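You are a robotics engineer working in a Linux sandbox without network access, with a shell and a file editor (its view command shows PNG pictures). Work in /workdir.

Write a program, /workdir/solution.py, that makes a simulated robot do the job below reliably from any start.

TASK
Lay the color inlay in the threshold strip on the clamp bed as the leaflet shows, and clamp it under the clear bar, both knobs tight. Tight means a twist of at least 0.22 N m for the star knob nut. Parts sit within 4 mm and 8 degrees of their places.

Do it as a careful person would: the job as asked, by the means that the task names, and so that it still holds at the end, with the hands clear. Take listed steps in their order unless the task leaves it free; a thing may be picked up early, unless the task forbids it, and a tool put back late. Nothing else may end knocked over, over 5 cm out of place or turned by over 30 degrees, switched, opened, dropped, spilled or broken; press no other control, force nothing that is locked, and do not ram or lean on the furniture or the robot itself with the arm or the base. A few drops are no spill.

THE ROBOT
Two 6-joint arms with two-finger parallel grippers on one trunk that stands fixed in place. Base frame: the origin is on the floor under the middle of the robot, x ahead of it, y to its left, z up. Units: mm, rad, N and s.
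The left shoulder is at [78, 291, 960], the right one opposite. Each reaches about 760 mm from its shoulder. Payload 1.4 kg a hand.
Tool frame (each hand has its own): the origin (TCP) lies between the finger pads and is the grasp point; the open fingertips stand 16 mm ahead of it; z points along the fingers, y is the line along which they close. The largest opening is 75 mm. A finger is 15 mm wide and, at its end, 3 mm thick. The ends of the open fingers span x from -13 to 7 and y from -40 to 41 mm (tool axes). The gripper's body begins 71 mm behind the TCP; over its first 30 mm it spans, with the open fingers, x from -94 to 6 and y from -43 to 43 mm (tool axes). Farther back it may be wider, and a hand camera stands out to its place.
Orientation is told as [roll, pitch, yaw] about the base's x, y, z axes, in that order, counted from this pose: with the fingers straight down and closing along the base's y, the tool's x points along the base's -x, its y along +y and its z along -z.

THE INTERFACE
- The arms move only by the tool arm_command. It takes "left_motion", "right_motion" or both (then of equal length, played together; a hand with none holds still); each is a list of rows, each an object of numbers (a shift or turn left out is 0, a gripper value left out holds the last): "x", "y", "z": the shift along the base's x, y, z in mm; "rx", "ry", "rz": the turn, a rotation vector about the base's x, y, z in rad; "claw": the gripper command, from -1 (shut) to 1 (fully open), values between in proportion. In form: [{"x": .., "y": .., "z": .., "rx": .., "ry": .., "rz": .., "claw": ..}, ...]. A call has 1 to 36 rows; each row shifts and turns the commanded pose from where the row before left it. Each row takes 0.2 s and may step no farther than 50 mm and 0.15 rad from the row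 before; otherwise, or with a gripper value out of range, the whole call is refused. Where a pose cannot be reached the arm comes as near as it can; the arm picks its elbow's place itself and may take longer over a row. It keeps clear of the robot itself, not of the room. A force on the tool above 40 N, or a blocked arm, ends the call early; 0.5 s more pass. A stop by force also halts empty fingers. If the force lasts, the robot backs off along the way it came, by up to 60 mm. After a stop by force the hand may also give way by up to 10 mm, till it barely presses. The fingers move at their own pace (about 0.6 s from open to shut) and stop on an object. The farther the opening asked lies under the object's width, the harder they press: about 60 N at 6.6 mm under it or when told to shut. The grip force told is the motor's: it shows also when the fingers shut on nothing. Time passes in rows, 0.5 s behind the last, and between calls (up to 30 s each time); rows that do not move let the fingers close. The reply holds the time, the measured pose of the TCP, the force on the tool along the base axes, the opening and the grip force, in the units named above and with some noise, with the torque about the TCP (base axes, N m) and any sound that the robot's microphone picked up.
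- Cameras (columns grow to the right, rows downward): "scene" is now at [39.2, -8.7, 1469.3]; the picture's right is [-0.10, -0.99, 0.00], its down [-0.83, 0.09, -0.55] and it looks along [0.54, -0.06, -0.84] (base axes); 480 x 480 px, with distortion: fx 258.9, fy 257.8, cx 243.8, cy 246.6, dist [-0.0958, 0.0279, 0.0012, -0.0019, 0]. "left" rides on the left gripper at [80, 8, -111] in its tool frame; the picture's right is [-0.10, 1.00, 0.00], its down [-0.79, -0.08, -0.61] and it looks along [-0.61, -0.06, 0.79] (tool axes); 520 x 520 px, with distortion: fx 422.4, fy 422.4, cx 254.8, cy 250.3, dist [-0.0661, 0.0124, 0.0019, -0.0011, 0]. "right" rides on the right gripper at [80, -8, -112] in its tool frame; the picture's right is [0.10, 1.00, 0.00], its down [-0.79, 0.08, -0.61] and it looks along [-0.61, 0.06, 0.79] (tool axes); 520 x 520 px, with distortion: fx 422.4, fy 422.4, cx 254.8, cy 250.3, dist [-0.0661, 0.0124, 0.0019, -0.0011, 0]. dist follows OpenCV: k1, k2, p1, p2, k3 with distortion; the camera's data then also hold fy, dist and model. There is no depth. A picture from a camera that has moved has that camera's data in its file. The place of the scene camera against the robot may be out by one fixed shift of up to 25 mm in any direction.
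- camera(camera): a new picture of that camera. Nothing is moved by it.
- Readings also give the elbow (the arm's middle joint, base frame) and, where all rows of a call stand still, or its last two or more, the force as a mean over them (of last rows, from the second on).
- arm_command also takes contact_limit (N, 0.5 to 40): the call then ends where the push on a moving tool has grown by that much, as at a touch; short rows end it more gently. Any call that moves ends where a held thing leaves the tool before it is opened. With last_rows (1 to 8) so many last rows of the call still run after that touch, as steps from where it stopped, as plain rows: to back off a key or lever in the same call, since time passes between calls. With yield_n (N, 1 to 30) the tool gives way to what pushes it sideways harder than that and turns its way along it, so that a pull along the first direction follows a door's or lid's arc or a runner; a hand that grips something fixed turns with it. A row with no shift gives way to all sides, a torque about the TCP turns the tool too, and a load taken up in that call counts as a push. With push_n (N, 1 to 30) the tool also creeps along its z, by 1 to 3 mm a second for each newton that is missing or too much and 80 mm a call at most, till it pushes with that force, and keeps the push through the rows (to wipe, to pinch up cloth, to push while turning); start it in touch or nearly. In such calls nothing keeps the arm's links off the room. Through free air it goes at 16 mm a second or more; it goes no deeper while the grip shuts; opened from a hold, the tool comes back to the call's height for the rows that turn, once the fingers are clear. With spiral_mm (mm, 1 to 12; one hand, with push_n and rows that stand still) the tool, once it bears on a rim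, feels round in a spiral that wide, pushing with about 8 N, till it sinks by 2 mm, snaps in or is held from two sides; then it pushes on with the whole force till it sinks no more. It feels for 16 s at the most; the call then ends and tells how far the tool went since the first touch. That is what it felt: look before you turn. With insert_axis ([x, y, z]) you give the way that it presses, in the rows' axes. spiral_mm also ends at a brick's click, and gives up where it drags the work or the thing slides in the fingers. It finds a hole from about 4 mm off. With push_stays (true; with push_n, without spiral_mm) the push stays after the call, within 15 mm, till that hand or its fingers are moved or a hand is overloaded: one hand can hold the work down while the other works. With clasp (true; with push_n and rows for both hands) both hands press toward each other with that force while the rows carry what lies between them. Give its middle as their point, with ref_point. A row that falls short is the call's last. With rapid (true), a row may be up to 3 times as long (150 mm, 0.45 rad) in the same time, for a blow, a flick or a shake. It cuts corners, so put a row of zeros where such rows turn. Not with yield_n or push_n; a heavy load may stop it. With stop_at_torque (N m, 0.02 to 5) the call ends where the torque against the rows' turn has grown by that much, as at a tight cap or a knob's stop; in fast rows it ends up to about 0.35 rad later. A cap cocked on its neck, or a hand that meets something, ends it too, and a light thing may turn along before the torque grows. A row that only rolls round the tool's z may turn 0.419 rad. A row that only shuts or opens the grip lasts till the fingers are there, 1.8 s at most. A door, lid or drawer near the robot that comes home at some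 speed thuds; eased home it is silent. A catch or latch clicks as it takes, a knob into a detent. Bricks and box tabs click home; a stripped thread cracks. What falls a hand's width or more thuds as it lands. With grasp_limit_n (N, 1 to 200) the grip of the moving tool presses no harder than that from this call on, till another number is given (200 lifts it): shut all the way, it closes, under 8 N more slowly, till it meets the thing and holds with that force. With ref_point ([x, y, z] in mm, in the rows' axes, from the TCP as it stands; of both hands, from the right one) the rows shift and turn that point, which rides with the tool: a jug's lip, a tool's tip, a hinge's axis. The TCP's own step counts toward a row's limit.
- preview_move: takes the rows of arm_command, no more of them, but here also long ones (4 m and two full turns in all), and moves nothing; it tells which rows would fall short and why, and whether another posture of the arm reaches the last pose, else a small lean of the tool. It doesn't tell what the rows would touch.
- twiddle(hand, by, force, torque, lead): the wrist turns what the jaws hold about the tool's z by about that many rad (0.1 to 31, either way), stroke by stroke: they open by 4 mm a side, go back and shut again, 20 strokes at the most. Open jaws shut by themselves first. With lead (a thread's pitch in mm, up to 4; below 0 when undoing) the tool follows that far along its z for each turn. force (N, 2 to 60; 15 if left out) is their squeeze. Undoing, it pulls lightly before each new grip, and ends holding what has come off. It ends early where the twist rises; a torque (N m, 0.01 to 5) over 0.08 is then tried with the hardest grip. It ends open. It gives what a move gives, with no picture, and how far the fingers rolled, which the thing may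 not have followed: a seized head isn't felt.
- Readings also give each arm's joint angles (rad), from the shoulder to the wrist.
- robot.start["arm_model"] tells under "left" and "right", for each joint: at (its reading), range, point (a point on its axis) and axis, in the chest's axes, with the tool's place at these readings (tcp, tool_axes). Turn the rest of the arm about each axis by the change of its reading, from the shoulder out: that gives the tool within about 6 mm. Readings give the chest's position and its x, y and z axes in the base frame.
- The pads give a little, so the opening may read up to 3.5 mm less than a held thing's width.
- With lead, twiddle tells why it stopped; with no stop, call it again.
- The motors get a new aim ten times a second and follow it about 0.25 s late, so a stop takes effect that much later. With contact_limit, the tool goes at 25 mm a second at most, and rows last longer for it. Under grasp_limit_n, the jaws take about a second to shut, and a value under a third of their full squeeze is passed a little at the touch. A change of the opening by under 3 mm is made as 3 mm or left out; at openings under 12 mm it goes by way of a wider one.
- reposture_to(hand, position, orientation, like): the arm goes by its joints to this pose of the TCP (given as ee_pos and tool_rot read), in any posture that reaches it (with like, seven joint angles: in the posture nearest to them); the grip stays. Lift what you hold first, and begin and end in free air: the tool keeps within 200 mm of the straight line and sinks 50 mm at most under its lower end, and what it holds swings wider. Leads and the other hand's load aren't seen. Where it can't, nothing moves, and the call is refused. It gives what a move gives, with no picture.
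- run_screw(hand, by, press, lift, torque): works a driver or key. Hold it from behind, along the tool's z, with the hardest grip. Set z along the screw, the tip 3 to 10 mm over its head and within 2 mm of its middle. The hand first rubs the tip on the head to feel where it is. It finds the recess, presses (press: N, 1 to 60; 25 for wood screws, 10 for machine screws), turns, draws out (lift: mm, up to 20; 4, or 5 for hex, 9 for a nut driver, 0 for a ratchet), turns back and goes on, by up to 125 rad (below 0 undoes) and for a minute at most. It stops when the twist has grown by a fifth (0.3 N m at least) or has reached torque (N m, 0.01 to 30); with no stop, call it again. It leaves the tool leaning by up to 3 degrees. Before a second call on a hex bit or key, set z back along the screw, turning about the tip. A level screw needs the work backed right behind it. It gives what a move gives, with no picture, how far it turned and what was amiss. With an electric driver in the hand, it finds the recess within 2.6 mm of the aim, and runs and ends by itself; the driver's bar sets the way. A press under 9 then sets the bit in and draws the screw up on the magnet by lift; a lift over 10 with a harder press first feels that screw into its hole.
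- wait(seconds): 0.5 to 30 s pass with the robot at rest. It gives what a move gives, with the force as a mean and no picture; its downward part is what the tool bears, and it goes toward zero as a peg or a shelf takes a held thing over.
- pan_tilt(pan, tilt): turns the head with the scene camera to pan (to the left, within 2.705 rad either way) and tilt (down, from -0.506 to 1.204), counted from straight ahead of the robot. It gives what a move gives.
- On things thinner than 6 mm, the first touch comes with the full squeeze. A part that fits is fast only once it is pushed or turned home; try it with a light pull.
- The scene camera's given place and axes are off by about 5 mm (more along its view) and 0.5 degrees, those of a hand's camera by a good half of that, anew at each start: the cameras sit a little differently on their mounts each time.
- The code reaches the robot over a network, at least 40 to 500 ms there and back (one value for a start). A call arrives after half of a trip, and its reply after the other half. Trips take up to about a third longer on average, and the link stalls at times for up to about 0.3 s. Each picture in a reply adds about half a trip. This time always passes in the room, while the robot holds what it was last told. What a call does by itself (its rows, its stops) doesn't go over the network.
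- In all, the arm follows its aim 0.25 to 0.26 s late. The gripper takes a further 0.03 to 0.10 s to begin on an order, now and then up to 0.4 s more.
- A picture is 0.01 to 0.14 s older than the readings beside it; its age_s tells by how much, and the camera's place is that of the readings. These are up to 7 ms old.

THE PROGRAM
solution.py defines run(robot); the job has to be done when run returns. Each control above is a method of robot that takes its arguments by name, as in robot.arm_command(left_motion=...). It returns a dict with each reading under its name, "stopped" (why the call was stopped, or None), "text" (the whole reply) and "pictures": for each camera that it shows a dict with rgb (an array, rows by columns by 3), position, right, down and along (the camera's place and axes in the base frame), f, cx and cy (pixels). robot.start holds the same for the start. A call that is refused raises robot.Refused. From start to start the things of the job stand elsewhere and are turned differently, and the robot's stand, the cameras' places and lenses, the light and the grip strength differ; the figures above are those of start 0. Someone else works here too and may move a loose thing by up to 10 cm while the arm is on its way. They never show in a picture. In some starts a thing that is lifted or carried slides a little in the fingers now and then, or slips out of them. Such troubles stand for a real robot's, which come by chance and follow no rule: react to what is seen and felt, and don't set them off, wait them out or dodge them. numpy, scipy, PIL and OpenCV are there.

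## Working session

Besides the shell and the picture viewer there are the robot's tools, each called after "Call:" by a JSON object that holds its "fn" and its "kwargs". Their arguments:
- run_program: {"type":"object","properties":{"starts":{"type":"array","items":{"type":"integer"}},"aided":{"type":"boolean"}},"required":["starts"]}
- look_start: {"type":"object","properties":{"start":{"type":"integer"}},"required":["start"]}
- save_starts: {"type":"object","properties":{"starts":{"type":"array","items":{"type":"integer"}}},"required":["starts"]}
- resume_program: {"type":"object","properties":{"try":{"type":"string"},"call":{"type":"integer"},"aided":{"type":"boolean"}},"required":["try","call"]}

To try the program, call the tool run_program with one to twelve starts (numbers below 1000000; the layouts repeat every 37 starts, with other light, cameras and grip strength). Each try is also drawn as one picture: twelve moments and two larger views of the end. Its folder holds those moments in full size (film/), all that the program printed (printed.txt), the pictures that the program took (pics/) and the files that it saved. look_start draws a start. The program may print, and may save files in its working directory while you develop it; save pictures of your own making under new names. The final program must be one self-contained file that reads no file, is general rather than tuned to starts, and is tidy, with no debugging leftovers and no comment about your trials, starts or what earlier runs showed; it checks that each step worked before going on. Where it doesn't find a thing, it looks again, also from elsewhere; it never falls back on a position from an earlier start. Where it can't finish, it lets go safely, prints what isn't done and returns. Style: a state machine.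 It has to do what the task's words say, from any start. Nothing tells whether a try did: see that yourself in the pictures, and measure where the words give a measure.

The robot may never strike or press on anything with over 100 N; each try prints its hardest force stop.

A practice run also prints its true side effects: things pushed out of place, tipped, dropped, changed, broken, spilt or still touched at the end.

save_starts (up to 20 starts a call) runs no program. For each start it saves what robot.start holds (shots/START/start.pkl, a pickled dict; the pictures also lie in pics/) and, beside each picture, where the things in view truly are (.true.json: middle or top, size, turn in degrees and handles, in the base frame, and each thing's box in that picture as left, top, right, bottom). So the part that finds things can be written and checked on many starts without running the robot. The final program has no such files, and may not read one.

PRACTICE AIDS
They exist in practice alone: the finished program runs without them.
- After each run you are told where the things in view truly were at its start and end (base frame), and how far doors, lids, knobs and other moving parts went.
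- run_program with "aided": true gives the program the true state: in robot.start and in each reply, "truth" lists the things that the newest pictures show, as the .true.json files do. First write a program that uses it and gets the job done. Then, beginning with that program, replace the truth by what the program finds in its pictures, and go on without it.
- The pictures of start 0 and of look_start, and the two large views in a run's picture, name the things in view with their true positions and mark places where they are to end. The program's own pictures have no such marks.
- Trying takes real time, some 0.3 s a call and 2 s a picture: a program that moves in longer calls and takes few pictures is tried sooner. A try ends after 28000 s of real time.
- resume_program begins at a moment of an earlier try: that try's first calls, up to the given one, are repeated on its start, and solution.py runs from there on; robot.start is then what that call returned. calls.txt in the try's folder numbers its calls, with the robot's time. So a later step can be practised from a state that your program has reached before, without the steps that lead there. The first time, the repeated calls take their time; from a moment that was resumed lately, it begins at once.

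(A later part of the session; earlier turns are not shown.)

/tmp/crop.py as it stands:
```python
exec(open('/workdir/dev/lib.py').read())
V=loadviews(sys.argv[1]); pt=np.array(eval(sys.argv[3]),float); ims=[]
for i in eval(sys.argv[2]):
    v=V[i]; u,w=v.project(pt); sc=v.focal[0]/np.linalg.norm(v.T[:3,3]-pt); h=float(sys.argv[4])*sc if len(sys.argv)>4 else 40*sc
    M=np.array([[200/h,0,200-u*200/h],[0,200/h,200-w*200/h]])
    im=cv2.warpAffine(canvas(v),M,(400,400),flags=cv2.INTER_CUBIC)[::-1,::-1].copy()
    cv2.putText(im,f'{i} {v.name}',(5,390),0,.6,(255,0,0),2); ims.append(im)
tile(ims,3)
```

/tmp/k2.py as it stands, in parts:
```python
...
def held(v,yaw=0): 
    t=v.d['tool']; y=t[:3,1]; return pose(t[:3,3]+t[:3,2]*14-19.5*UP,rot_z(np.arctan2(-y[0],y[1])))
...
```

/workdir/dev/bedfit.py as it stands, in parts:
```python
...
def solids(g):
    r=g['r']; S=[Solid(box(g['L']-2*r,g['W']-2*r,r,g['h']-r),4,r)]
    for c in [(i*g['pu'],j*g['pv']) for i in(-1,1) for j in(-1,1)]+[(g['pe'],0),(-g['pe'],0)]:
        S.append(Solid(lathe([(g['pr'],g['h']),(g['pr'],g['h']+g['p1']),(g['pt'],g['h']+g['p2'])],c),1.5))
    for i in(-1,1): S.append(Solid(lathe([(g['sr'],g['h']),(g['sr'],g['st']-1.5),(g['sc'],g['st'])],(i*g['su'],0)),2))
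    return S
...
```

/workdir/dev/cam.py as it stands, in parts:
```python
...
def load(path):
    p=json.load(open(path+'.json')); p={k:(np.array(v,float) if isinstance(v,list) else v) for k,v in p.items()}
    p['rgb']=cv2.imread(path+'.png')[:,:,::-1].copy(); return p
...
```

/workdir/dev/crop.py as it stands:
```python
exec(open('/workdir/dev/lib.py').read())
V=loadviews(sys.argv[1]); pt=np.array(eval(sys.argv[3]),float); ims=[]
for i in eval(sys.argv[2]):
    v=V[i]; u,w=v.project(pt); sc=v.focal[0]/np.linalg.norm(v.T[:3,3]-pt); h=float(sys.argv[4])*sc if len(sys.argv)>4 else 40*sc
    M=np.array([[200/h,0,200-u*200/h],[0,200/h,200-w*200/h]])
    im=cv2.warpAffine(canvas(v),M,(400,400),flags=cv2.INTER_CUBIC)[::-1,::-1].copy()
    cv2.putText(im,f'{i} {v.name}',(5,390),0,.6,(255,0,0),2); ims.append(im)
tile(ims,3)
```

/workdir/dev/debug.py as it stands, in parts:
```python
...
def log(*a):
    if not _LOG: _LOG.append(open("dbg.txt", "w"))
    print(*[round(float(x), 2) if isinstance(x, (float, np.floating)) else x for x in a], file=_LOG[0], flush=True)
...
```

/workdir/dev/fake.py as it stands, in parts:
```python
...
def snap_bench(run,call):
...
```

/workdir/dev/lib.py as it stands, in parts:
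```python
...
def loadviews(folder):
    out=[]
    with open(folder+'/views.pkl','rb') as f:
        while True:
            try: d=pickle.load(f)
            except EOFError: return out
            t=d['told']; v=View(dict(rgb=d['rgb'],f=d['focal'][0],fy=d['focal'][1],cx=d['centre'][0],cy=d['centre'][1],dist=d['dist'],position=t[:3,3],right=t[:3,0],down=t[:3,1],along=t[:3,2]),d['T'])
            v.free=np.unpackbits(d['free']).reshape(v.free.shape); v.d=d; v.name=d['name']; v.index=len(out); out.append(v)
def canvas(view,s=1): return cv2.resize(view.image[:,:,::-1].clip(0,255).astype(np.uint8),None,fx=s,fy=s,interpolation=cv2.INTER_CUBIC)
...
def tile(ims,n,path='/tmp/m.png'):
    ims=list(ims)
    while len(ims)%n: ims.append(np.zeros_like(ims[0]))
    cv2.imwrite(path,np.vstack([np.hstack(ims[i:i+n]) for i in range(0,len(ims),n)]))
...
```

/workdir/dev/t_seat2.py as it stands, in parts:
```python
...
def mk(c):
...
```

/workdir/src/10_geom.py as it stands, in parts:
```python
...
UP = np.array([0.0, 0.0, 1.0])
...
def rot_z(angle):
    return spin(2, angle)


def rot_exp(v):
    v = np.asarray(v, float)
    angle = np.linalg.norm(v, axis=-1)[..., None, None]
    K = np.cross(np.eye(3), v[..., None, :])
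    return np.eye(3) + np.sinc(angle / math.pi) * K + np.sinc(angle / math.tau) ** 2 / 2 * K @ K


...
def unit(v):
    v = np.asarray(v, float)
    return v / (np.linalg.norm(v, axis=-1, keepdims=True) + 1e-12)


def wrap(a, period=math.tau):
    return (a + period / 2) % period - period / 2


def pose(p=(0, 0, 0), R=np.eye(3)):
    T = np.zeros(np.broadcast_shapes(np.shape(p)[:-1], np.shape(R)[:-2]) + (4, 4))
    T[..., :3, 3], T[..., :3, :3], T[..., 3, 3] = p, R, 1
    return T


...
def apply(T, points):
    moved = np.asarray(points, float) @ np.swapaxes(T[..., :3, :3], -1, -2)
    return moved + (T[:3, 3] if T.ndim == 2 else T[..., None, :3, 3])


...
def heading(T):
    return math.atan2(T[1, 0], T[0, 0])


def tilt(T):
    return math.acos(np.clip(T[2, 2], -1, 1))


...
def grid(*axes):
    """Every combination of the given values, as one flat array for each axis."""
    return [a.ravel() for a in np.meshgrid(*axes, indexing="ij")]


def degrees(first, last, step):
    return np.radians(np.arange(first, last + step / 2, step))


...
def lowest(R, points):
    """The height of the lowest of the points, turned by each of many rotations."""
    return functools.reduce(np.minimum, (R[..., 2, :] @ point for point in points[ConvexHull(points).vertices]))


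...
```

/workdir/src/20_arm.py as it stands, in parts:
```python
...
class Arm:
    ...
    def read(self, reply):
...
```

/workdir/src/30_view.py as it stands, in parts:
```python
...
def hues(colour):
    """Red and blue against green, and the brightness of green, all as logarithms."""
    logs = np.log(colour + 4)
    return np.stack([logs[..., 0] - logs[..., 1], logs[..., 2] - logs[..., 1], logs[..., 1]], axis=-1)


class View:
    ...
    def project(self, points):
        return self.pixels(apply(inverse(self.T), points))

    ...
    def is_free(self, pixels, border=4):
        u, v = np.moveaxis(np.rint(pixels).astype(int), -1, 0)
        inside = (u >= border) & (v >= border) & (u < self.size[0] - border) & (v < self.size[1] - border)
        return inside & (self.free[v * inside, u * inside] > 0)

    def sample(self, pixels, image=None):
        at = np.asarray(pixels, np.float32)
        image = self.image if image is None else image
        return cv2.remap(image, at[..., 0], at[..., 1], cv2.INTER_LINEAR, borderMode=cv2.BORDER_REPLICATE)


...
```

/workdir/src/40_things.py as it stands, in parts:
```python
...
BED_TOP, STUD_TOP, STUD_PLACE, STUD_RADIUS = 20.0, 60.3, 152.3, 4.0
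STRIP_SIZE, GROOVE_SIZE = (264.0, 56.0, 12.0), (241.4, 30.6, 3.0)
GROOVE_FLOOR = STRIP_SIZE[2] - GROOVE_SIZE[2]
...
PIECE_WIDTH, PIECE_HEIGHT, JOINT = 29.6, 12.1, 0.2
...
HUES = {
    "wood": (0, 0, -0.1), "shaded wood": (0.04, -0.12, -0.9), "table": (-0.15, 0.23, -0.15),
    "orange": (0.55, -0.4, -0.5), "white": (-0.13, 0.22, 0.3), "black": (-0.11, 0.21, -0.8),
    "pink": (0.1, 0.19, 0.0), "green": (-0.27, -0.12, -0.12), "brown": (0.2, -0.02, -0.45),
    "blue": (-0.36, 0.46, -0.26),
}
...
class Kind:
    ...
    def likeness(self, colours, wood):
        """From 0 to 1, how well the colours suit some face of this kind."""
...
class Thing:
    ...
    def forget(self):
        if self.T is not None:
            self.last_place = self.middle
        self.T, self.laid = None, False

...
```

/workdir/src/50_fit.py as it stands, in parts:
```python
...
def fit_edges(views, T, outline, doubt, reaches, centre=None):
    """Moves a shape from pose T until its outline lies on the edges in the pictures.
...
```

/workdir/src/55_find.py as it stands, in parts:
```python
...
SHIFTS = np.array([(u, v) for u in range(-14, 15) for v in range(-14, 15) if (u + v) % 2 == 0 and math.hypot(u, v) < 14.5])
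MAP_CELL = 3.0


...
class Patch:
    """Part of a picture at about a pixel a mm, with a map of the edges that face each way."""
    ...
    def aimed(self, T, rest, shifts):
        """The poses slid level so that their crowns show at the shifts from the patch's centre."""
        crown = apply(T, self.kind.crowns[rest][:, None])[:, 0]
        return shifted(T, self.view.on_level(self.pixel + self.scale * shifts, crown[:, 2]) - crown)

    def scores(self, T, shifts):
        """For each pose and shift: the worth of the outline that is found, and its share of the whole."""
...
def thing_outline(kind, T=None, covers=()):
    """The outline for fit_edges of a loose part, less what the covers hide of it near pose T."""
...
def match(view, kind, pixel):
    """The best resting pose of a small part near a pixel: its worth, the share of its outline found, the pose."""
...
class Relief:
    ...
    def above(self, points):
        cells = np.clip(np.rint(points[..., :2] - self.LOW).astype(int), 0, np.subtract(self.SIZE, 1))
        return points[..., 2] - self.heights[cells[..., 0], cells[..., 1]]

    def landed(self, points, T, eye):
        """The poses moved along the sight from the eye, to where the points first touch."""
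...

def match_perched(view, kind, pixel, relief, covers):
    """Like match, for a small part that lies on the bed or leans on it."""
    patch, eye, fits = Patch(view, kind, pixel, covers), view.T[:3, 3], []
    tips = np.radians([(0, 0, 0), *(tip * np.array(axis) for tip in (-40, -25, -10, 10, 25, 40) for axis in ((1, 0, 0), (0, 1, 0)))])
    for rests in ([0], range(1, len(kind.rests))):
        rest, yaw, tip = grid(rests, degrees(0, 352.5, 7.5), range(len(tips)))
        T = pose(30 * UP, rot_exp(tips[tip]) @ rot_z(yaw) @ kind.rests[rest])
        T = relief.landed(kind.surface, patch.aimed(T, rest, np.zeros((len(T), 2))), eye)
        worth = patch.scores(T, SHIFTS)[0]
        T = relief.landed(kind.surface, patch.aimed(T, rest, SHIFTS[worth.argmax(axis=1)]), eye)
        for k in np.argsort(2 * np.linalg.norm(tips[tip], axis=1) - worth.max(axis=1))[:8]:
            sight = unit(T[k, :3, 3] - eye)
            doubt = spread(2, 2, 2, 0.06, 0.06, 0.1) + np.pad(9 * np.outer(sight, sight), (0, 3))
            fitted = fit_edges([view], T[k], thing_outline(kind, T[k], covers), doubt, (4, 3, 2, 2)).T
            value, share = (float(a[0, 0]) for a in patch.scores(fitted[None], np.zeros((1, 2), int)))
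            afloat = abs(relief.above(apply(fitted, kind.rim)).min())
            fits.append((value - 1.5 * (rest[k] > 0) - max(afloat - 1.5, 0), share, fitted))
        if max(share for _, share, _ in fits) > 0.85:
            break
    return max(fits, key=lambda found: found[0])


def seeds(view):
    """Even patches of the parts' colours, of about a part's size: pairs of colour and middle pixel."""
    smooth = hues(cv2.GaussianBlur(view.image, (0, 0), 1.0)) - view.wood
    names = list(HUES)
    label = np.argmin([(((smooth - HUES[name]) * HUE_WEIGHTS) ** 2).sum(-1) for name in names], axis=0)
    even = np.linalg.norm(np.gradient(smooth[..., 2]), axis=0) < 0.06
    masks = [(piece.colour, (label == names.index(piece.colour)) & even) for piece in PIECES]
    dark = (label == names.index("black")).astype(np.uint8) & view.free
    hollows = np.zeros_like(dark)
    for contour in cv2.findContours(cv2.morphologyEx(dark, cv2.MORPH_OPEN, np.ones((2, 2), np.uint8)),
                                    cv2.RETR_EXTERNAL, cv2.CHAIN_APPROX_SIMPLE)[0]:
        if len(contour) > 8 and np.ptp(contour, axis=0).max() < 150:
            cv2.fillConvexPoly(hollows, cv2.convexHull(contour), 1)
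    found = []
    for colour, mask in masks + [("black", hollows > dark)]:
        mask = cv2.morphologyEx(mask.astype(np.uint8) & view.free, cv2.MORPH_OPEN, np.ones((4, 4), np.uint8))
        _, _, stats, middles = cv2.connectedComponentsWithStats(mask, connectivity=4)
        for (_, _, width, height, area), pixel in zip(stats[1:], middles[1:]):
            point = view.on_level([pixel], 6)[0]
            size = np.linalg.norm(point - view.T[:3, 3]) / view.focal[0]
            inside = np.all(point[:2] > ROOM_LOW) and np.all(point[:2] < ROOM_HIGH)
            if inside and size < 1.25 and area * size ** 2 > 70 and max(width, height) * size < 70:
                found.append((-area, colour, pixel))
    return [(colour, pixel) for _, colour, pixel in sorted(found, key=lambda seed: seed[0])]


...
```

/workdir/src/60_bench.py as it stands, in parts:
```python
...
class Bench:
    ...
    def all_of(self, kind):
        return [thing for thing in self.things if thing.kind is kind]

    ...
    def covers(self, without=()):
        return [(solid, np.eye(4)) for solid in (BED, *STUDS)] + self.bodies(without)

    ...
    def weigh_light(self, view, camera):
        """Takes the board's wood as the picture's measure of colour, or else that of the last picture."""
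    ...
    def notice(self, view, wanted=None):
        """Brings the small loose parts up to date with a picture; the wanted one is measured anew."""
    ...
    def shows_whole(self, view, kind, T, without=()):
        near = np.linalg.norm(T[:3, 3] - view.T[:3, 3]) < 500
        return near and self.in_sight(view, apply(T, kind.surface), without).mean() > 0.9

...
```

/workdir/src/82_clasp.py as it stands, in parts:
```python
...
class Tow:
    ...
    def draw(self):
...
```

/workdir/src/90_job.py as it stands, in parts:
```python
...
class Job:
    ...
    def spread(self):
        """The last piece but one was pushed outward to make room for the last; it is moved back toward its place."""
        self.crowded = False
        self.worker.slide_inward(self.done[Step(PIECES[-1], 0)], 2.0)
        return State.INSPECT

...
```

```bash
cd /workdir && cat > dev/t_droop.py <<'EOF'
import re,glob,sys,numpy as np
def nums(s): return [float(x) for x in re.findall(r'-?\d+\.?\d*',s)]
for f in sorted(glob.glob('runs/0[23]*_start*/dbg.txt')):
    L=[l.rstrip() for l in open(f) if not l.startswith('     move')]
    for i,l in enumerate(L):
        m=re.match(r"STATE TAKE \('(bar|strip)'",l)
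        if not m: continue
        plan=way=None; held=[]; states=0; op=[]; sb=''
        ways=[]
        for k in L[i+1:i+70]:
            if k.startswith('STATE'):
                states+=1
                if states==2 or 'RECOVER' in k: break
            if k.startswith('plan'): plan=k
            if k.startswith('  way') and not held:
                a=k.split('[')
                ways.append((nums(a[0])[1],nums(a[1])[:3]))
            if k.startswith('look') and not held and not any('closed' in o for o in op): ways=[]  if plan and not op else ways
            if k.startswith('  closed'): op.append(k)
            if k.startswith('  held'): held.append(k)
            if k.startswith('SETBACK'): sb=k
        if plan and ways and held:
            p=np.array(nums(plan.split('[')[1])[:3]); w=np.array(max(ways)[1])
            off=np.linalg.norm((p-w)[:2])
            if off>27:
                print(f.split('/')[1],m.group(1),'off %.0f'%off,plan.split('[')[0][5:],'|',' | '.join('%s %s %s'%(h.split()[1],nums(h.split('[')[1])[3:6],h.split()[-1]) for h in held[:2]),sb[:40])
EOF
python3 dev/t_droop.py | cut -c1-200
```

```text
028_start12 bar off 113 bar right 32.9 y59 l-54 r-3  | 0.86 [4.9, -0.9, -7.2] 33.3 
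031_start10 bar off 115 bar left 22.5 y-59 l-42 r0  | 0.9 [0.4, 0.2, 1.1] 33.1 
031_start10 bar off 42 bar left 3.27 y83 l30 r0  | 0.98 [0.0, -0.0, -0.2] 33.5 
037_start10 bar off 39 bar right 3.01 y-89 l36 r0  | 1.0 [0.1, 0.0, -0.4] 33.5 | 0.92 [0.1, -0.2, 0.3] 33.5 
037_start14 bar off 37 bar right 1.0 y90 l-6 r-3  | 1.0 [0.0, 0.1, -0.0] 33.4 | 0.94 [-0.0, 1.1, -0.3] 33.4 
037_start6 bar off 39 bar left 4.6 y84 l36 r0  | 1.0 [0.3, 0.1, -0.9] 33.5 | 0.95 [-0.2, -3.2, -0.2] 33.5 
039_start18 bar off 62 bar left 4.72 y106 l30 r-3  | 0.71 [-8.9, -0.0, -4.2] 33.3 | 0.37 [-0.4, -5.7, 1.0] 28.3 SETBACK the bar does not sit in the hand
```

```bash
cd /workdir && cat dev/t_perch.py dev/t_seat2.py dev/lib.py dev/fake.py dev/debug.py | cut -c1-200; ls -la /tmp/seat_cases.pkl; ls dev
```

```text
# pretends that a laid piece is lost and looks for it in the CHECK views
_n=__name__; __name__='x'
exec(open('/workdir/dev/t_seat2.py').read())
part=int(sys.argv[1]); stride=int(sys.argv[2])
S=[c for c in C if c['state']=='CHECK'][part::stride]
ok=0;n=0
for c in S:
    v,b,w,P=mk(c); p=P[0]
    if not hasattr(p,'gap'): p.gap=0
    T0=p.T.copy(); p.forget()
    for a in b.arms: a.held=None
    others=[(t,t.T) for t in b.all_of(p.kind) if t is not p]
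    t0=time.time(); b.notice(v); dt=time.time()-t0
    got=[t for t in b.all_of(p.kind) if t.T is not None and np.linalg.norm(t.middle-apply(T0,p.kind.middle))<30 and not t.laid]
    n+=1
    if got:
        T=got[0].T; d=got[0].middle-apply(T0,p.kind.middle); tl=np.degrees(tilt(T)); dy=np.degrees(wrap(heading(T)-heading(T0),p.kind.period))
        good=abs(d[0])<1.5 and abs(d[2])<2 and tl<6 and abs(dy)<4; ok+=good
        if not good: print(c['run'],c['k'],p.kind.colour,'off',d,'tilt %.0f yaw %.0f'%(tl,dy),'t %.1f'%dt,flush=True)
    else: print(c['run'],c['k'],p.kind.colour,'NOT FOUND','t %.1f'%dt,flush=True)
print(ok,n)
exec(open('/workdir/dev/fake.py').read())
C=pickle.load(open('/tmp/seat_cases.pkl','rb'))
def mk(c):
    d=c['view']; t=d['told']
    v=View(dict(rgb=d['rgb'],f=d['focal'][0],fy=d['focal'][1],cx=d['centre'][0],cy=d['centre'][1],dist=d['dist'],position=t[:3,3],right=t[:3,0],down=t[:3,1],along=t[:3,2]),d['T'])
    v.free=np.unpackbits(d['free']).reshape(v.free.shape); v.name=d['name']
    b=B; b.light=dict(c['light'])
    for th,x in zip(b.things,c['things']): th.__dict__.update(x)
    w=Worker(b); P=[]
    if c['state']=='CHECK':
        th=b.things[c['thing']]; s=STEPS[c['step']]; th.seat=s.kind.seats[s.place]; th.laid=True; th.T=w.strip.T@th.seat; P=[th]
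    else:
        for s,t in c['done']:
            th=b.things[t]
            if th.kind in PIECES:
                th.laid=True; th.T=w.strip.T@th.seat
                if v.is_free(v.project(apply(th.T,th.kind.corners))).all() and np.sign(th.T[1,3])==np.sign(v.on_level([(255,130)],40)[0,1]): P.append(th)
    b.weigh_light(v,v.name); w.fit_inlay(v)
    return v,b,w,P
B=fake_bench(0)
def hyp(w,piece,view):
    inward, covers, fits = inward_of(piece.seat), w.bench.covers([piece]), []
    for side,asides in ((0,(0,)),(1,(1.2,3,5,8)),(-1,(1.2,3,5,8))):
        starts = [shifted(piece.seat, slide * inward) @ pose((0, side*aside, 1.5 * abs(side)), rot_x(0.1 * side)) for slide in (0, 2.5, 5) for aside in asides]
        doubt=spread(0.4, 2, 0.15, 0.003, 0.003, 0.02)
        fs=[fit_edges([view], T, thing_outline(piece.kind, T, covers), doubt, r) for T in w.strip.T@np.array(starts) for r in ((3,2,2),)]
        as_=lambda f:(inverse(w.strip.T@piece.seat)@f.T)[1,3]
        ok=[f for f in fs if (abs(as_(f))<1.2 if side==0 else side*as_(f)>0.3)] or [fs[0]._replace(share=0,count=0)]
        f=max(ok,key=lambda f:f.count*f.share); fits.append((f.share,f.count,as_(f),(f.T[:3,3]-piece.T[:3,3])@w.strip.T[:3,:3]@inward))
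    return fits
if __name__=='__main__':
    R=[]
    for n,c in enumerate(C):
        v,b,w,P=mk(c)
        for p in P:
            f=hyp(w,p,v); e=unit(v.T[:3,3]-p.middle)
            R.append((n,c['run'],c['state'],c['k'],p.kind.colour,int(p.T[1,3]<0),np.degrees(np.arcsin(e[:2])),f))
    pickle.dump(R,open('/tmp/seat_res.pkl','wb'))
    for st in ('CHECK','INSPECT'):
        r=np.array([max(x[7][1][0]*x[7][1][1],x[7][2][0]*x[7][2][1])/(x[7][0][0]*x[7][0][1]+1e-6) for x in R if x[2]==st])
        print(st,len(r),np.histogram(np.minimum(r,1.99),np.arange(0.4,2.01,.1))[0])
    for x in R:
        f=x[7]; r=max(f[1][0]*f[1][1],f[2][0]*f[2][1])/(f[0][0]*f[0][1]+1e-6)
        if r>1.13: print(x[1][4:],x[2][:3],x[3],x[4],x[5],x[6],'r=%.2f'%r,*['%.2f/%d a%.1f s%.1f |'%y for y in f])
import glob,pickle,json,sys,time
for _f in sorted(glob.glob('/workdir/src/*.py')): exec(compile(open(_f).read(),_f,'exec'))
np.set_printoptions(precision=1,suppress=True,linewidth=170)
VIEWS=[]; QUIET=[False]
def log(*a):
    if not QUIET[0]: print(*[round(float(x), 2) if isinstance(x, (float, np.floating)) else x for x in a])
def show(x): return np.r_[x[:3], np.degrees(x[3:])]
def record(*a): pass
def trace(*a): pass
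def snapshot(*a): pass
def loadtrace(folder):
    out=[]
    with open(folder+'/trace.pkl','rb') as f:
        while True:
            try: out.append(pickle.load(f))
            except EOFError: return out
def loadpic(path):
    p=json.load(open(path+'.json')); p['rgb']=cv2.imread(path+'.png')[:,:,::-1].copy(); return p
def loadviews(folder):
    out=[]
    with open(folder+'/views.pkl','rb') as f:
        while True:
            try: d=pickle.load(f)
            except EOFError: return out
            t=d['told']; v=View(dict(rgb=d['rgb'],f=d['focal'][0],fy=d['focal'][1],cx=d['centre'][0],cy=d['centre'][1],dist=d['dist'],position=t[:3,3],right=t[:3,0],down=t[:3,1],along=t[:3,2]),d['T'])
            v.free=np.unpackbits(d['free']).reshape(v.free.shape); v.d=d; v.name=d['name']; v.index=len(out); out.append(v)
def canvas(view,s=1): return cv2.resize(view.image[:,:,::-1].clip(0,255).astype(np.uint8),None,fx=s,fy=s,interpolation=cv2.INTER_CUBIC)
def dots(im,px,s=1,col=(0,255,0),r=0):
    for u,v in px:
        if abs(u)<2000 and abs(v)<2000: cv2.circle(im,(int(round((u+.5)*s-.5)),int(round((v+.5)*s-.5))),r,col,-1)
def draw(im,v,solid,T,s=1,col=(0,255,0),creases=False):
    dots(im,v.project(apply(T,edge_points(solid,apply(inverse(T),v.T[:3,3]),creases)[0])),s,col)
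def tile(ims,n,path='/tmp/m.png'):
    ims=list(ims)
    while len(ims)%n: ims.append(np.zeros_like(ims[0]))
    cv2.imwrite(path,np.vstack([np.hstack(ims[i:i+n]) for i in range(0,len(ims),n)]))
BEDS={0:(567,-70),1:(517,-20),2:(517,30),3:(517,-20),4:(417,-70),5:(517,80),6:(567,30),7:(567,-20),8:(467,-20),9:(567,-20),10:(567,-20),11:(517,80),12:(567,-70),13:(467,-120),14:(467,-20),15:(517,30),
def truth(s):
    t=json.load(open(f'/workdir/shots/{s%37}/pics/000_scene.true.json'))['things']
    for x in t: x['p']=np.array(x['centre'])-[*BEDS[s%37],752]
    return t
def describe(T):
    y=T[:3,1]; yaw=np.arctan2(-y[0],y[1]); roll=np.arcsin(y[2]); z=(rot_z(yaw)@rot_x(roll)).T@T[:3,2]
    return 'y%d l%d r%d'%tuple(np.rint(np.degrees([yaw,np.arctan2(-z[0],-z[2]),roll])))
exec(open('/workdir/dev/lib.py').read())
QUIET[0]=True
_v=loadviews('/workdir/runs/009_start0'); MOUNTS={x.name:x.d['mount'] for x in _v[1:]}
KN={'star':KNOB,'grooved':STRIP,'clear':BAR,**{p.colour:p for p in PIECES}}
def fake_bench(s):
    class R: start=pickle.load(open(f'/workdir/shots/{s}/start.pkl','rb'))
    b=Bench(R)
    for a in b.arms: a.mount=MOUNTS[a.name]; a.model=Calibration(a.side,inverse(pose([*BEDS[s],752])))
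    for t in truth(s):
        n=t['name'].split()[0]
        if n not in KN: continue
        k=KN[n]; th=[x for x in b.all_of(k) if x.T is None][0]
        yaw=np.radians(t['yaw']+(180 if n in('brown','green','black') else 0))
        if t['tilt']<60: T,_=lyings(k,t['p']*[1,1,0],[0],[yaw],degrees(3,46,1))
        else: T,_=lyings(k,t['p']*[1,1,0],range(1,len(k.rests)),yaw+degrees(-30,30,3),[])
        sc=np.array([abs(np.degrees(tilt(x))-t['tilt'])+abs(apply(x,k.middle)[2]-t['p'][2]) for x in T])
        th.T=T[sc.argmin()]
    return b
def desc(T):
    y=T[:3,1]; yaw=np.arctan2(-y[0],y[1]); roll=np.arcsin(y[2]); z=(rot_z(yaw)@rot_x(roll)).T@T[:3,2]
    return 'y%d l%d r%d'%tuple(np.rint(np.degrees([yaw,np.arctan2(-z[0],-z[2]),roll])))
def snap_bench(run,call):
    s=int(run.split('start')[1]); b=fake_bench(s%37)
    with open(f'/workdir/runs/{run}/snaps.pkl','rb') as f:
        while True:
            n,d=pickle.load(f)
            if n==call: break
    b.bed_redness,b.light=d["red"],d.get("light") or {k:(w,w@TINT-0.02,240.) for k,w in d["wood"].items()}
    for t,x in zip(b.things,d["things"]): t.__dict__.update(x)
    for a,x in zip(b.arms,d["arms"]):
        a.model.__dict__.update(x["model"]); a.lag.__dict__.update(x["lag"]); a.__dict__.update(x["own"]); a.held=None if x["held"] is None else b.things[x["held"]]
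    return b


import pickle, time as _time
VIEWS = []
_LOG = []
np.set_printoptions(precision=1, suppress=True, linewidth=200)
def log(*a):
    if not _LOG: _LOG.append(open("dbg.txt", "w"))
    print(*[round(float(x), 2) if isinstance(x, (float, np.floating)) else x for x in a], file=_LOG[0], flush=True)
def show(x):
    return np.r_[x[:3], np.degrees(x[3:])]
def record(view, name, arm=None):
    d = dict(name=name, rgb=view.image.astype(np.uint8), T=view.T.copy(), told=view.told, focal=view.focal, centre=view.centre, dist=view.dist, free=np.packbits(view.free))
    if arm is not None:
        d.update(tool=arm.tool, mount=arm.mount, opening=arm.opening, q=arm.q, base=arm.model.base, pinned=view.pinned)
    view.index = len(VIEWS)
    VIEWS.append(None)
    with open("views.pkl", "ab") as f: pickle.dump(d, f)
TAG=['']
def trace(arm, r):
    if not hasattr(arm,'aim'): return
    n=arm.name
    d=dict(name=n, tag=TAG[0], call=_N[0], aim=arm.aim, q=arm.q, j=np.delete(r[n+'_joint angles'],2), sag=arm.lag.sag, drag=arm.lag.drag, friction=arm.lag.friction, F=np.array(r[n+'_wrist_force']), M=
    with open("trace.pkl","ab") as f: pickle.dump(d,f)
def describe(T):
    y=T[:3,1]; yaw=np.arctan2(-y[0],y[1]); roll=np.arcsin(y[2]); z=(rot_z(yaw)@rot_x(roll)).T@T[:3,2]
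    return 'y%d l%d r%d'%tuple(np.rint(np.degrees([yaw,np.arctan2(-z[0],-z[2]),roll])))

_N=[0,0.0]
import resource
def CALLS(): return "call %d t=%d" % tuple(_N) + " cpu=%d rss=%d" % (_time.process_time(), resource.getrusage(resource.RUSAGE_SELF).ru_maxrss/1024)
class Counted:
    def __init__(self, robot): self._r=robot; self.start=robot.start; self.Refused=robot.Refused
    def __getattr__(self, name):
        def f(**k):
            r=getattr(self._r,name)(**k); _N[0]+=1; _N[1]=r.get("t",_N[1])
            if r.get("sound") or "sound" in r["text"].lower() and "none" not in r["text"].lower().split("sound")[1][:12]: log("   SOUND", r["text"].lower().split("sound")[1][:90].replace("\n"," | "))
            odd=[l for l in r["text"].split("\n") if l and not l.startswith(("t:","left_","right_","chest","head","left joints","right joints","stops so far","stopped in"))]
            if odd and name=="arm_command": log("   TEXT",odd)
            if r.get("stopped"): log("   STOPPED", r["stopped"])
            return r
        return f
def run(robot):
    Job(Counted(robot)).run()

def snapshot(job, state):
    if state.name not in ("CHOOSE","LAY","TAKE","FETCH","RECOVER","FIND","TIGHTEN"): return
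    b=job.bench; ix=lambda t: None if t is None else b.things.index(t)
    d=dict(state=state.name, inspected=job.inspected, crowded=job.crowded, red=b.bed_redness, light=b.light, things=[{k:v for k,v in t.__dict__.items() if k!="kind"} for t in b.things],
           done=[(STEPS.index(s),ix(t)) for s,t in job.done.items()], step=job.step and STEPS.index(job.step), thing=ix(job.thing), arm=job.arm and job.arm.name,
           arms=[dict(model=a.model.__dict__, lag=a.lag.__dict__, held=ix(a.held), own={k:v for k,v in a.__dict__.items() if k not in("robot","model","lag","held")}) for a in b.arms])
    with open("snaps.pkl","ab") as f: pickle.dump((_N[0],d),f)
def restore(robot, blob):
    import base64, zlib
    n,d=pickle.loads(zlib.decompress(base64.b64decode(blob))); _N[0]=n
    robot=Counted(robot); st=dict(robot.start); st["pictures"]={k:robot._r.camera(camera=k)["pictures"][k] for k in ("left","right")}; robot.start=st; _N[0]+=2
    job=Job(robot); b=job.bench; b.bed_redness,b.light=d["red"],d.get("light") or {k:(w,w@TINT-0.02,240.) for k,w in d["wood"].items()}
    for t,x in zip(b.things,d["things"]): t.__dict__.update(x)
    for a,x in zip(b.arms,d["arms"]):
        a.model.__dict__.update(x["model"]); a.lag.__dict__.update(x["lag"]); a.__dict__.update(x["own"]); a.held=None if x["held"] is None else b.things[x["held"]]
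        if a.name==d["arm"]: job.arm=a
    job.surveyed=True; job.crowded=d.get("crowded",True); job.inspected=d.get("inspected",True)
    job.done={STEPS[s]:b.things[t] for s,t in d["done"]}
    for s,t in job.done.items():
        if s.kind is STRIP: t.T=pose(t.T[:3,3],rot_z(heading(t.T)))
        if s.kind in PIECES: t.seat=s.kind.seats[s.place]; t.T=job.worker.strip.T@t.seat
    if d["step"] is not None:
        job.step=STEPS[d["step"]]; job.thing=b.things[d["thing"]]; job.planner=Planner(b,job.thing,job.worker.place_of(*job.step))
    return job, State[d["state"]]
PEEK=[False]
def peek(bench, arm):
    if not PEEK[0]: return
    r=bench.robot.camera(camera=arm.name); v=View(r["pictures"][arm.name]); v.T=arm.tool@arm.mount; v.pinned=False; record(v,arm.name,arm)
    log("  peek",len(VIEWS)-1,[(t["centre"],t["yaw"],t["tilt"]) for t in r.get("truth",[]) if "bar" in t["name"]])
-rw-r--r-- 1 agent agent 128563224 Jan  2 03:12 /tmp/seat_cases.pkl
_snap.py
armfit.py
barmc.py
barreach.py
base.py
bedfit.py
bedgeo.py
build.sh
bundle.py
cam.py
checks.py
clreach.py
col2.py
col3.py
crop.py
debug.py
det1.py
det2.py
dims.py
ed.py
fake.py
fingerfit.py
fric.py
fric2.py
handview.py
heldset.py
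kin.py
kin2.py
laystat.py
lib.py
lint.py
plan1.py
replay.py
sheet.py
snap.py
stiff.py
t_checks.py
t_clasp.py
t_droop.py
t_first.py
t_fric.py
t_hand.py
t_held.py
t_held2.py
t_knob.py
t_knob2.py
t_knob3.py
t_lash.py
t_noise.py
t_perch.py
t_rad.py
t_seat.py
t_seat2.py
t_side.py
t_stiff.py
t_survey.py
x_seat.py
```

```bash
cd /workdir && python3 - <<'EOF'
import re
s=open('src/55_find.py').read()
a=s.index('def match_perched'); b=s.index('def seeds')
new='''def match_perched(view, kind, pixel, relief, covers):
    """Like match, for a small part that lies on the bed or on what is laid there, or leans from one to another."""
    patch, eye, fits = Patch(view, kind, pixel, covers), view.T[:3, 3], []

    def afloat(T):
        return np.maximum(abs(relief.above(apply(T, kind.rim)).min(axis=-1)) - 1, 0)

    for rests, tipped in itertools.product(([0], range(1, len(kind.rests))), (False, True)):
        rest, yaw, way = grid(rests, degrees(0, 352.5, 7.5), range(len(TIPS if tipped else PERCHES)))
        R = rot_exp(TIPS[way] * tipped) @ rot_z(yaw) @ kind.rests[rest]
        T = pose(np.outer((BED_TOP if tipped else PERCHES[way]) - lowest(R, kind.corners), UP), R)
        shifts = np.zeros((len(T), 2))
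        for _ in range(2):
            T = patch.aimed(T, rest, shifts)
            T = relief.landed(kind.surface, T, eye) if tipped else T
            if not shifts.any():
                worth = patch.scores(T, SHIFTS)[0]
                shifts = SHIFTS[worth.argmax(axis=1)]
        for k in np.argsort(afloat(T) - worth.max(axis=1))[:6]:
            sight = unit(T[k, :3, 3] - eye)
            doubt = spread(3, 3, 0.5, 0.01, 0.01, 0.15)
            if tipped:
                doubt = spread(3, 3, 3, 0.2, 0.2, 0.2) + np.pad(36 * np.outer(sight, sight), (0, 3))
            fitted = fit_edges([view], T[k], thing_outline(kind, T[k], covers), doubt, (4, 3, 2, 2)).T
            value, share = (float(a[0, 0]) for a in patch.scores(fitted[None], np.zeros((1, 2), int)))
            fits.append((value - 1.5 * (rest[k] > 0) - 1.5 * tipped - afloat(fitted), share, fitted))
            log("    perch", rest[k], tipped, value, share, float(afloat(fitted)), apply(fitted, kind.middle), np.degrees(heading(fitted)), np.degrees(tilt(fitted)))  #dbg
        if max(fits, key=lambda found: found[0])[1] > 0.85:
            break
    return max(fits, key=lambda found: found[0])


'''
s=s[:a]+new+s[b:]
s=s.replace('''MAP_CELL = 3.0
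''','''PERCHES = BED_TOP + np.array([0, GROOVE_FLOOR, STRIP_SIZE[2], GROOVE_FLOOR + PIECE_HEIGHT])
TIPS = np.radians([tip * axis for tip in (-42, -28, -15, 15, 28, 42) for axis in np.eye(3)[:2]])
MAP_CELL = 3.0
''')
open('src/55_find.py','w').write(s)
EOF
(time python3 dev/t_perch.py 0 8) 2>&1 | tail -30 &
(python3 dev/t_perch.py 3 8) > /tmp/p3.txt 2>&1; wait; cat /tmp/p3.txt
```

```text
037_start0 34 black off [-0.3 -0.1  2.8] tilt 0 yaw -0 t 9.4
037_start10 64 green off [ 3.3 -3.4  2.6] tilt 0 yaw 3 t 0.6
037_start2 65 green NOT FOUND t 7.2
037_start4 40 black off [ 1.  -2.3  5.3] tilt 17 yaw -2 t 35.8
037_start7 67 green off [0.1 0.4 2.8] tilt 0 yaw 0 t 0.3
037_start8 79 pink NOT FOUND t 15.0
10 16

real	1m45.786s
user	1m51.561s
sys	0m10.640s
037_start13 43 pink NOT FOUND t 0.1
037_start2 33 black off [-0.5  1.7  2.9] tilt 0 yaw 0 t 11.9
037_start2 94 brown off [-0.8  2.2  2.9] tilt 0 yaw -0 t 8.5
037_start7 38 black off [-0.  -1.3  2.8] tilt 0 yaw 1 t 8.8
037_start8 95 brown NOT FOUND t 16.7
11 16
```

```bash
cd /workdir && cat > dev/t_perch2.py <<'EOF'
_n=__name__; __name__='x'
exec(open('/workdir/dev/t_seat2.py').read())
ims=[]
for run,k in eval(sys.argv[1]):
    c=[c for c in C if c['state']=='CHECK' and c['run']==run and c['k']==k][0]
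    v,b,w,P=mk(c); p=P[0]; T0=p.T.copy(); p.forget()
    for a in b.arms: a.held=None
    print('==',run,k,p.kind.colour,apply(T0,p.kind.middle),np.degrees(heading(T0)),'px',v.project(apply(T0,p.kind.middle+5*UP)),'seeds',[(c_,q.round()) for c_,q in seeds(v) if c_==p.kind.colour])
    print('whole',b.shows_whole(v,p.kind,T0,b.things), 'true score',[float(a[0,0]) for a in Patch(v,p.kind,v.project(apply(T0,p.kind.middle+5*UP)),b.covers()).scores(T0[None],np.zeros((1,2),int))])
    QUIET[0]=len(sys.argv)>2; b.notice(v); QUIET[0]=True
    im=canvas(v,1); draw(im,v,p.kind.solids[0],T0,1,(0,255,0),True); ims.append(im[:380])
tile(ims,2)
EOF
python3 dev/t_perch2.py "[('037_start2',65),('037_start8',79),('037_start13',43),('037_start8',95)]" 2>&1 | awk '/^==|^whole/{print;n=0;next} {if(n++<7)print}' | cut -c1-170
```

```text
== 037_start2 65 green [ -0.5 -61.7  35.1] 89.95609643618012 px [262.9 133.8] seeds [('green', array([266., 141.])), ('green', array([513., 162.])), ('green', array([504.
whole True true score [-0.8942751226724397, 0.4260778865479677]
    perch 0 False 1.8 0.5 0.0 [  0.5 -62.3  35.1] 90.07 0.03
    perch 0 False 0.54 0.46 1.92 [ -1.2 -62.5  38. ] 90.29 0.02
    perch 0 False -0.81 0.43 0.0 [ -6.6 -63.1  47.1] 90.59 0.06
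    perch 0 False -4.34 0.34 0.0 [  5.6 -61.   38. ] -21.35 0.02
    perch 0 False -4.98 0.34 0.0 [ -2.2 -65.6  47.2] -158.22 0.03
    perch 0 False -0.05 0.45 0.0 [ -6.7 -63.1  47.1] 90.22 0.05
    perch 0 True 4.03 0.53 0.15 [ -5.4 -63.5  45.9] 89.8 4.99
== 037_start8 79 pink [ -0.5 -85.   35.4] 89.93533322061148 px [254.2 117.7] seeds [('pink', array([243.,  29.])), ('pink', array([185.,  64.])), ('pink', array([300., 10
whole True true score [-1.8715934768524285, 0.4063307217486624]
    perch 0 False 2.08 0.49 0.0 [  0.  -40.4  35. ] 87.93 0.0
    perch 0 False 2.07 0.49 0.0 [  0.  -40.4  35. ] -92.08 0.0
    perch 0 False 6.77 0.6 0.0 [ -0.1 -48.9  35. ] 88.36 0.06
    perch 0 False 6.76 0.6 0.0 [ -0.1 -48.9  35. ] -91.63 0.06
    perch 0 False 1.11 0.47 0.0 [ -3.6 -41.4  35.1] -158.38 0.02
    perch 0 False 1.1 0.47 0.0 [ -3.6 -41.4  35.1] 21.63 0.01
    perch 0 True 0.17 0.46 0.39 [ -0.6 -37.5  48.8] -162.53 41.73
== 037_start13 43 pink [-0.5 85.  35.6] -89.95490345505614 px [257.5 138.9] seeds []
whole True true score [15.76298910045344, 0.9375927858547525]
== 037_start8 95 brown [-0.5 37.3 35.2] -90.05587195583138 px [264.7 130.2] seeds [('brown', array([241., 101.])), ('brown', array([247., 256.]))]
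whole True true score [18.143322848060375, 0.8868858113424983]
    perch 0 False 3.65 0.54 0.0 [ 3.6 30.9 38.1] 22.22 0.02
    perch 0 False -6.34 0.3 0.0 [ 3.5 30.4 38. ] 158.26 0.01
    perch 0 False 4.63 0.56 2.22 [ 3.8 33.9 35.1] 22.2 0.05
    perch 0 False 3.28 0.53 0.0 [-0.1 28.4 35. ] -89.93 0.02
    perch 0 False 0.73 0.47 0.0 [ 2.6 31.4 38.1] 17.37 0.04
    perch 0 False 0.28 0.46 0.0 [ 8.3 31.1 38. ] 45.44 0.06
    perch 0 True 1.77 0.49 1.17 [ 3.5 26.  42. ] 21.99 17.89
```

View /tmp/m.png

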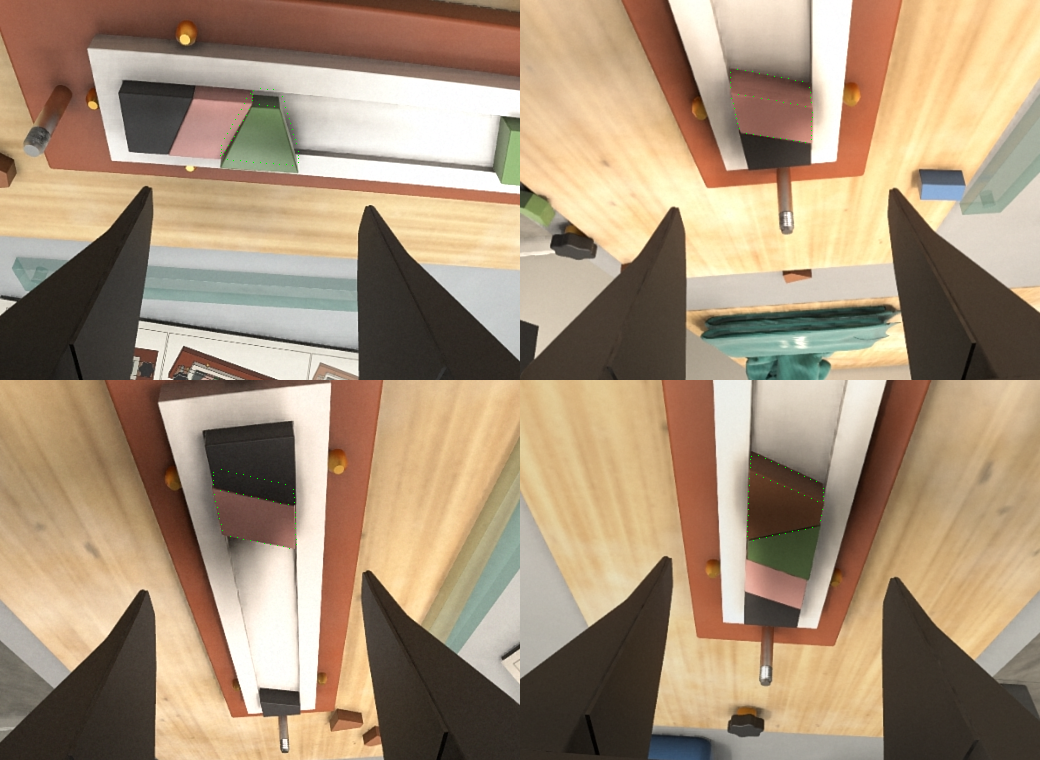

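```bash
cd /workdir && cat > dev/t_perch3.py <<'EOF'
_n=__name__; __name__='x'
exec(open('/workdir/dev/t_seat2.py').read())
np.set_printoptions(precision=2)
ims=[]
for run,k in eval(sys.argv[1]):
    c=[c for c in C if c['state']=='CHECK' and c['run']==run and c['k']==k][0]
    v,b,w,P=mk(c); p=P[0]; T0=p.T.copy(); p.forget()
    px=v.project(apply(T0,p.kind.middle+6*UP)); col=v.sample(px[None,None],cv2.blur(v.image,(5,5)))[0,0]
    print(run,k,p.kind.colour,col,hues(col)-v.wood,HUES[p.kind.colour],p.kind.likeness(col,v.wood))
    pa=Patch(v,p.kind,px,b.covers())
    ims.append(cv2.resize(np.hstack([pa.like,pa.maps.max(0)])*255,None,fx=2,fy=2).astype(np.uint8))
    print([ (t.kind.name,t.middle) for t in b.things if t.T is not None and np.linalg.norm(t.middle-apply(T0,p.kind.middle))<20])
tile(ims,2)
EOF
python3 dev/t_perch3.py "[('037_start2',65),('037_start8',79),('037_start13',43),('037_start8',95)]"
```

```text
037_start2 65 green [107.2  126.13  93.21] [-0.3  -0.03 -0.45] (-0.27, -0.12, -0.12) 0.8387919962680308
[]
037_start8 79 pink [142.65  95.05  82.89] [ 0.3   0.15 -0.87] (0.1, 0.19, 0.0) 0.4836398719069065
[]
037_start13 43 pink [109.32  73.96  66.26] [ 0.21  0.17 -0.97] (0.1, 0.19, 0.0) 0.930756549607284
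[]
037_start8 95 brown [64.62 40.15 24.88] [ 0.28 -0.13 -1.47] (0.2, -0.02, -0.45) 0.9214741805512969
[]
```

View /tmp/m.png

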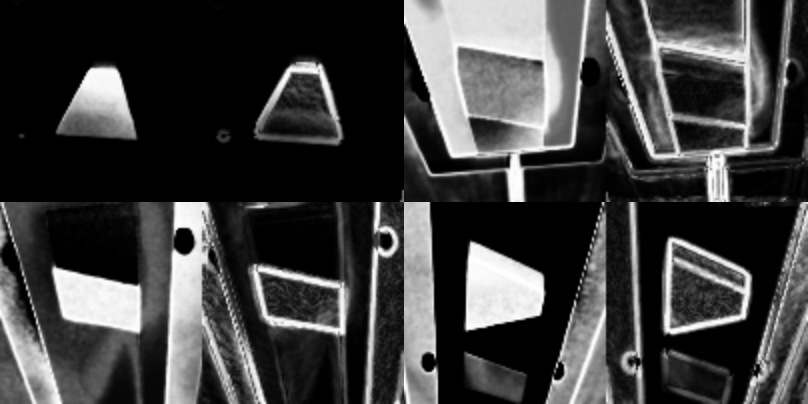

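```bash
cd /workdir && cat > dev/t_perch4.py <<'EOF'
_n=__name__; __name__='x'
exec(open('/workdir/dev/t_seat2.py').read())
part=int(sys.argv[1])
if part==0:
    S=[c for c in C if c['state']!='CHECK']
    ok=n=0
    for i,c in enumerate(S[:20]):
        v,b,w,P=mk(c)
        if not P: continue
        p=P[i%len(P)]; T0=p.T.copy(); p.forget()
        for a in b.arms: a.held=None
        t0=time.time(); b.notice(v); dt=time.time()-t0
        got=[t for t in b.all_of(p.kind) if t.T is not None and not t.laid]
        n+=1
        if got:
            T=got[0].T; d=got[0].middle-apply(T0,p.kind.middle); tl=np.degrees(tilt(T)); dy=np.degrees(wrap(heading(T)-heading(T0),p.kind.period))
            print(c['run'],c['k'],p.kind.colour,'off',d,'tilt %.0f yaw %.0f'%(tl,dy),'t %.1f'%dt,flush=True)
        else: print(c['run'],c['k'],p.kind.colour,'NOT FOUND','t %.1f'%dt,flush=True)
else:
    del C
    V=loadviews('/workdir/runs/039_start11'); b=snap_bench('039_start11',332)
    with open('/workdir/runs/039_start11/snaps.pkl','rb') as f:
        while True:
            try: n,d=pickle.load(f)
            except EOFError: break
            if n>332 and d['state']=='FIND': break
    for t,x in zip(b.things,d["things"]): t.__dict__.update(x)
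    for a in b.arms: a.held=None
    p=b.things[d['thing']]; print(n,p.kind.name,p.last_place,p.T is None)
    keep=[(t,t.T) for t in b.things]
    for v in V[62:100]:
        for t,T in keep: t.T=T
        p.T=None; p.last_place=np.array([0,30,40.])
        if not v.is_free(v.project(np.array([0,35,38.]))): continue
        b.weigh_light(v,v.name); t0=time.time(); b.notice(v); dt=time.time()-t0
        e=v.T[:3,3]-(0,35,38)
        print(v.index,'dist %.0f'%np.linalg.norm(e),'-' if p.T is None else (p.middle,round(np.degrees(heading(p.T))),round(np.degrees(tilt(p.T)))),'t %.1f'%dt,flush=True)
EOF
(timeout 550 python3 dev/t_perch4.py 0 > /tmp/p0.txt 2>&1 &) ; timeout 550 python3 dev/t_perch4.py 1; sleep 5; cat /tmp/p0.txt
```

```text
413 brown piece [ 5.8 34.1 37.8] False
63 dist 453 - t 29.7
64 dist 447 (array([-105.1,  -24.1,    6.1]), -114, 0) t 0.1
67 dist 171 - t 20.5
68 dist 362 - t 14.6
69 dist 454 - t 12.4
70 dist 338 - t 0.2
71 dist 345 - t 7.9
73 dist 484 - t 0.1
86 dist 268 - t 0.1
87 dist 314 - t 0.1
88 dist 357 - t 12.5
89 dist 226 - t 6.4
90 dist 393 - t 0.1
91 dist 365 (array([ 5.7, 31.3, 39.4]), -99, 11) t 3.0
92 dist 196 (array([ 4.5, 34.7, 39.8]), -96, 10) t 15.1
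93 dist 192 (array([-0.3, 34.8, 35.1]), -90, 0) t 8.6
94 dist 363 (array([-1.1, 34.2, 35. ]), -90, 0) t 41.1
95 dist 455 (array([-1.5, 33.8, 35.1]), -90, 0) t 16.6
96 dist 336 (array([-1.5, 34.4, 35. ]), -90, 0) t 6.2
97 dist 189 (array([-0.5, 34.7, 35.1]), -90, 0) t 5.3
98 dist 364 (array([-1.2, 34. , 35. ]), -90, 0) t 9.2
99 dist 455 (array([-1.5, 33.8, 35.1]), -90, 0) t 39.7
037_start0 118 black off [ 0.  -0.7  0.3] tilt 0 yaw 0 t 10.0
037_start0 119 pink off [-2.4  0.5  2.6] tilt 0 yaw 1 t 7.6
037_start10 138 green off [-0.7  0.3  0.2] tilt 0 yaw 0 t 0.6
037_start10 139 brown off [-0.7  1.2  0.1] tilt 0 yaw 0 t 9.3
037_start12 107 blue off [-3.7  1.7  5.1] tilt 17 yaw 0 t 1.1
037_start12 108 black off [-3.   1.1  2.7] tilt 0 yaw 1 t 44.7
037_start13 92 pink off [-0.5  0.1 -0.1] tilt 0 yaw 0 t 9.2
037_start13 93 green off [ 0.3 -0.1 -0.1] tilt 0 yaw -0 t 0.5
037_start14 91 brown off [-0.3  0.2 -0.1] tilt 0 yaw 0 t 6.8
037_start14 92 blue NOT FOUND t 0.1
037_start16 99 black off [ 0.1 -0.3  0. ] tilt 0 yaw 0 t 43.5
037_start16 100 pink off [-2.3  0.4  3. ] tilt 0 yaw 1 t 17.4
037_start2 110 green NOT FOUND t 7.8
037_start2 111 brown NOT FOUND t 23.4
037_start2 112 blue NOT FOUND t 7.5
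037_start2 113 pink off [1.2 0.1 2.9] tilt 0 yaw 2 t 0.5
037_start2 165 pink off [-1.9 -0.1  2.8] tilt 0 yaw 1 t 10.5
037_start2 166 brown off [-2.7  2.2  3.1] tilt 0 yaw 0 t 22.9
```

```bash
cd /workdir && python3 dev/crop.py runs/039_start11 "[67,68,69,70,71,88,89,90,91]" "(3,34,38)" 50; cp /tmp/m.png /tmp/m1.png; cat > /tmp/t5.py <<'EOF'
_n=__name__; __name__='x'
exec(open('/workdir/dev/t_seat2.py').read())
ims=[]
for run,k,i in [('037_start14',92,4),('037_start2',110,2),('037_start2',111,3),('037_start2',112,4)]:
    c=[c for c in C if c['state']!='CHECK' and c['run']==run and c['k']==k][0]
    v,b,w,P=mk(c); p=P[i]; T0=p.T.copy(); p.forget()
    px=v.project(apply(T0,p.kind.middle+6*UP)); col=v.sample(px[None,None],cv2.blur(v.image,(5,5)))[0,0]
    np.set_printoptions(precision=2)
    print(run,k,p.kind.colour,px,col,hues(col)-v.wood,HUES[p.kind.colour],p.kind.likeness(col,v.wood),[q.round() for c_,q in seeds(v) if c_==p.kind.colour])
    print('whole',b.shows_whole(v,p.kind,T0,b.things), 'true score',[float(a[0,0]) for a in Patch(v,p.kind,px,b.covers()).scores(T0[None],np.zeros((1,2),int))])
    ims.append(canvas(v)[:330])
tile(ims,2)
EOF
python3 /tmp/t5.py
```

```text
037_start14 92 blue [346.16 142.95] [ 96.63 122.81 150.12] [-0.37  0.49 -0.31] (-0.36, 0.46, -0.26) 0.9986653921987775 []
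whole True true score [-0.915206716818723, 0.42448897995139856]
037_start2 110 green [262.16 136.19] [136.72 151.71 120.83] [-0.25  0.04 -0.15] (-0.27, -0.12, -0.12) 0.6205384693275953 [array([263., 131.]), array([ 37., 170.])]
whole True true score [10.200014828621121, 0.7325915003723836]
037_start2 111 brown [302.33 136.96] [183.87 140.98 117.24] [ 0.14  0.09 -0.45] (0.2, -0.02, -0.45) 0.9210224141250161 [array([441., 152.]), array([310., 136.]), array([504.,  29.]), array([ 89., 110.])]
whole True true score [-2.049312585136228, 0.39373970657799506]
037_start2 112 blue [353.72 150.1 ] [ 97.04 124.84 160.65] [-0.38  0.51 -0.5 ] (-0.36, 0.46, -0.26) 0.9811858251321183 [array([382., 119.]), array([436., 124.])]
whole True true score [-0.08516390602728663, 0.4476896212574216]
```

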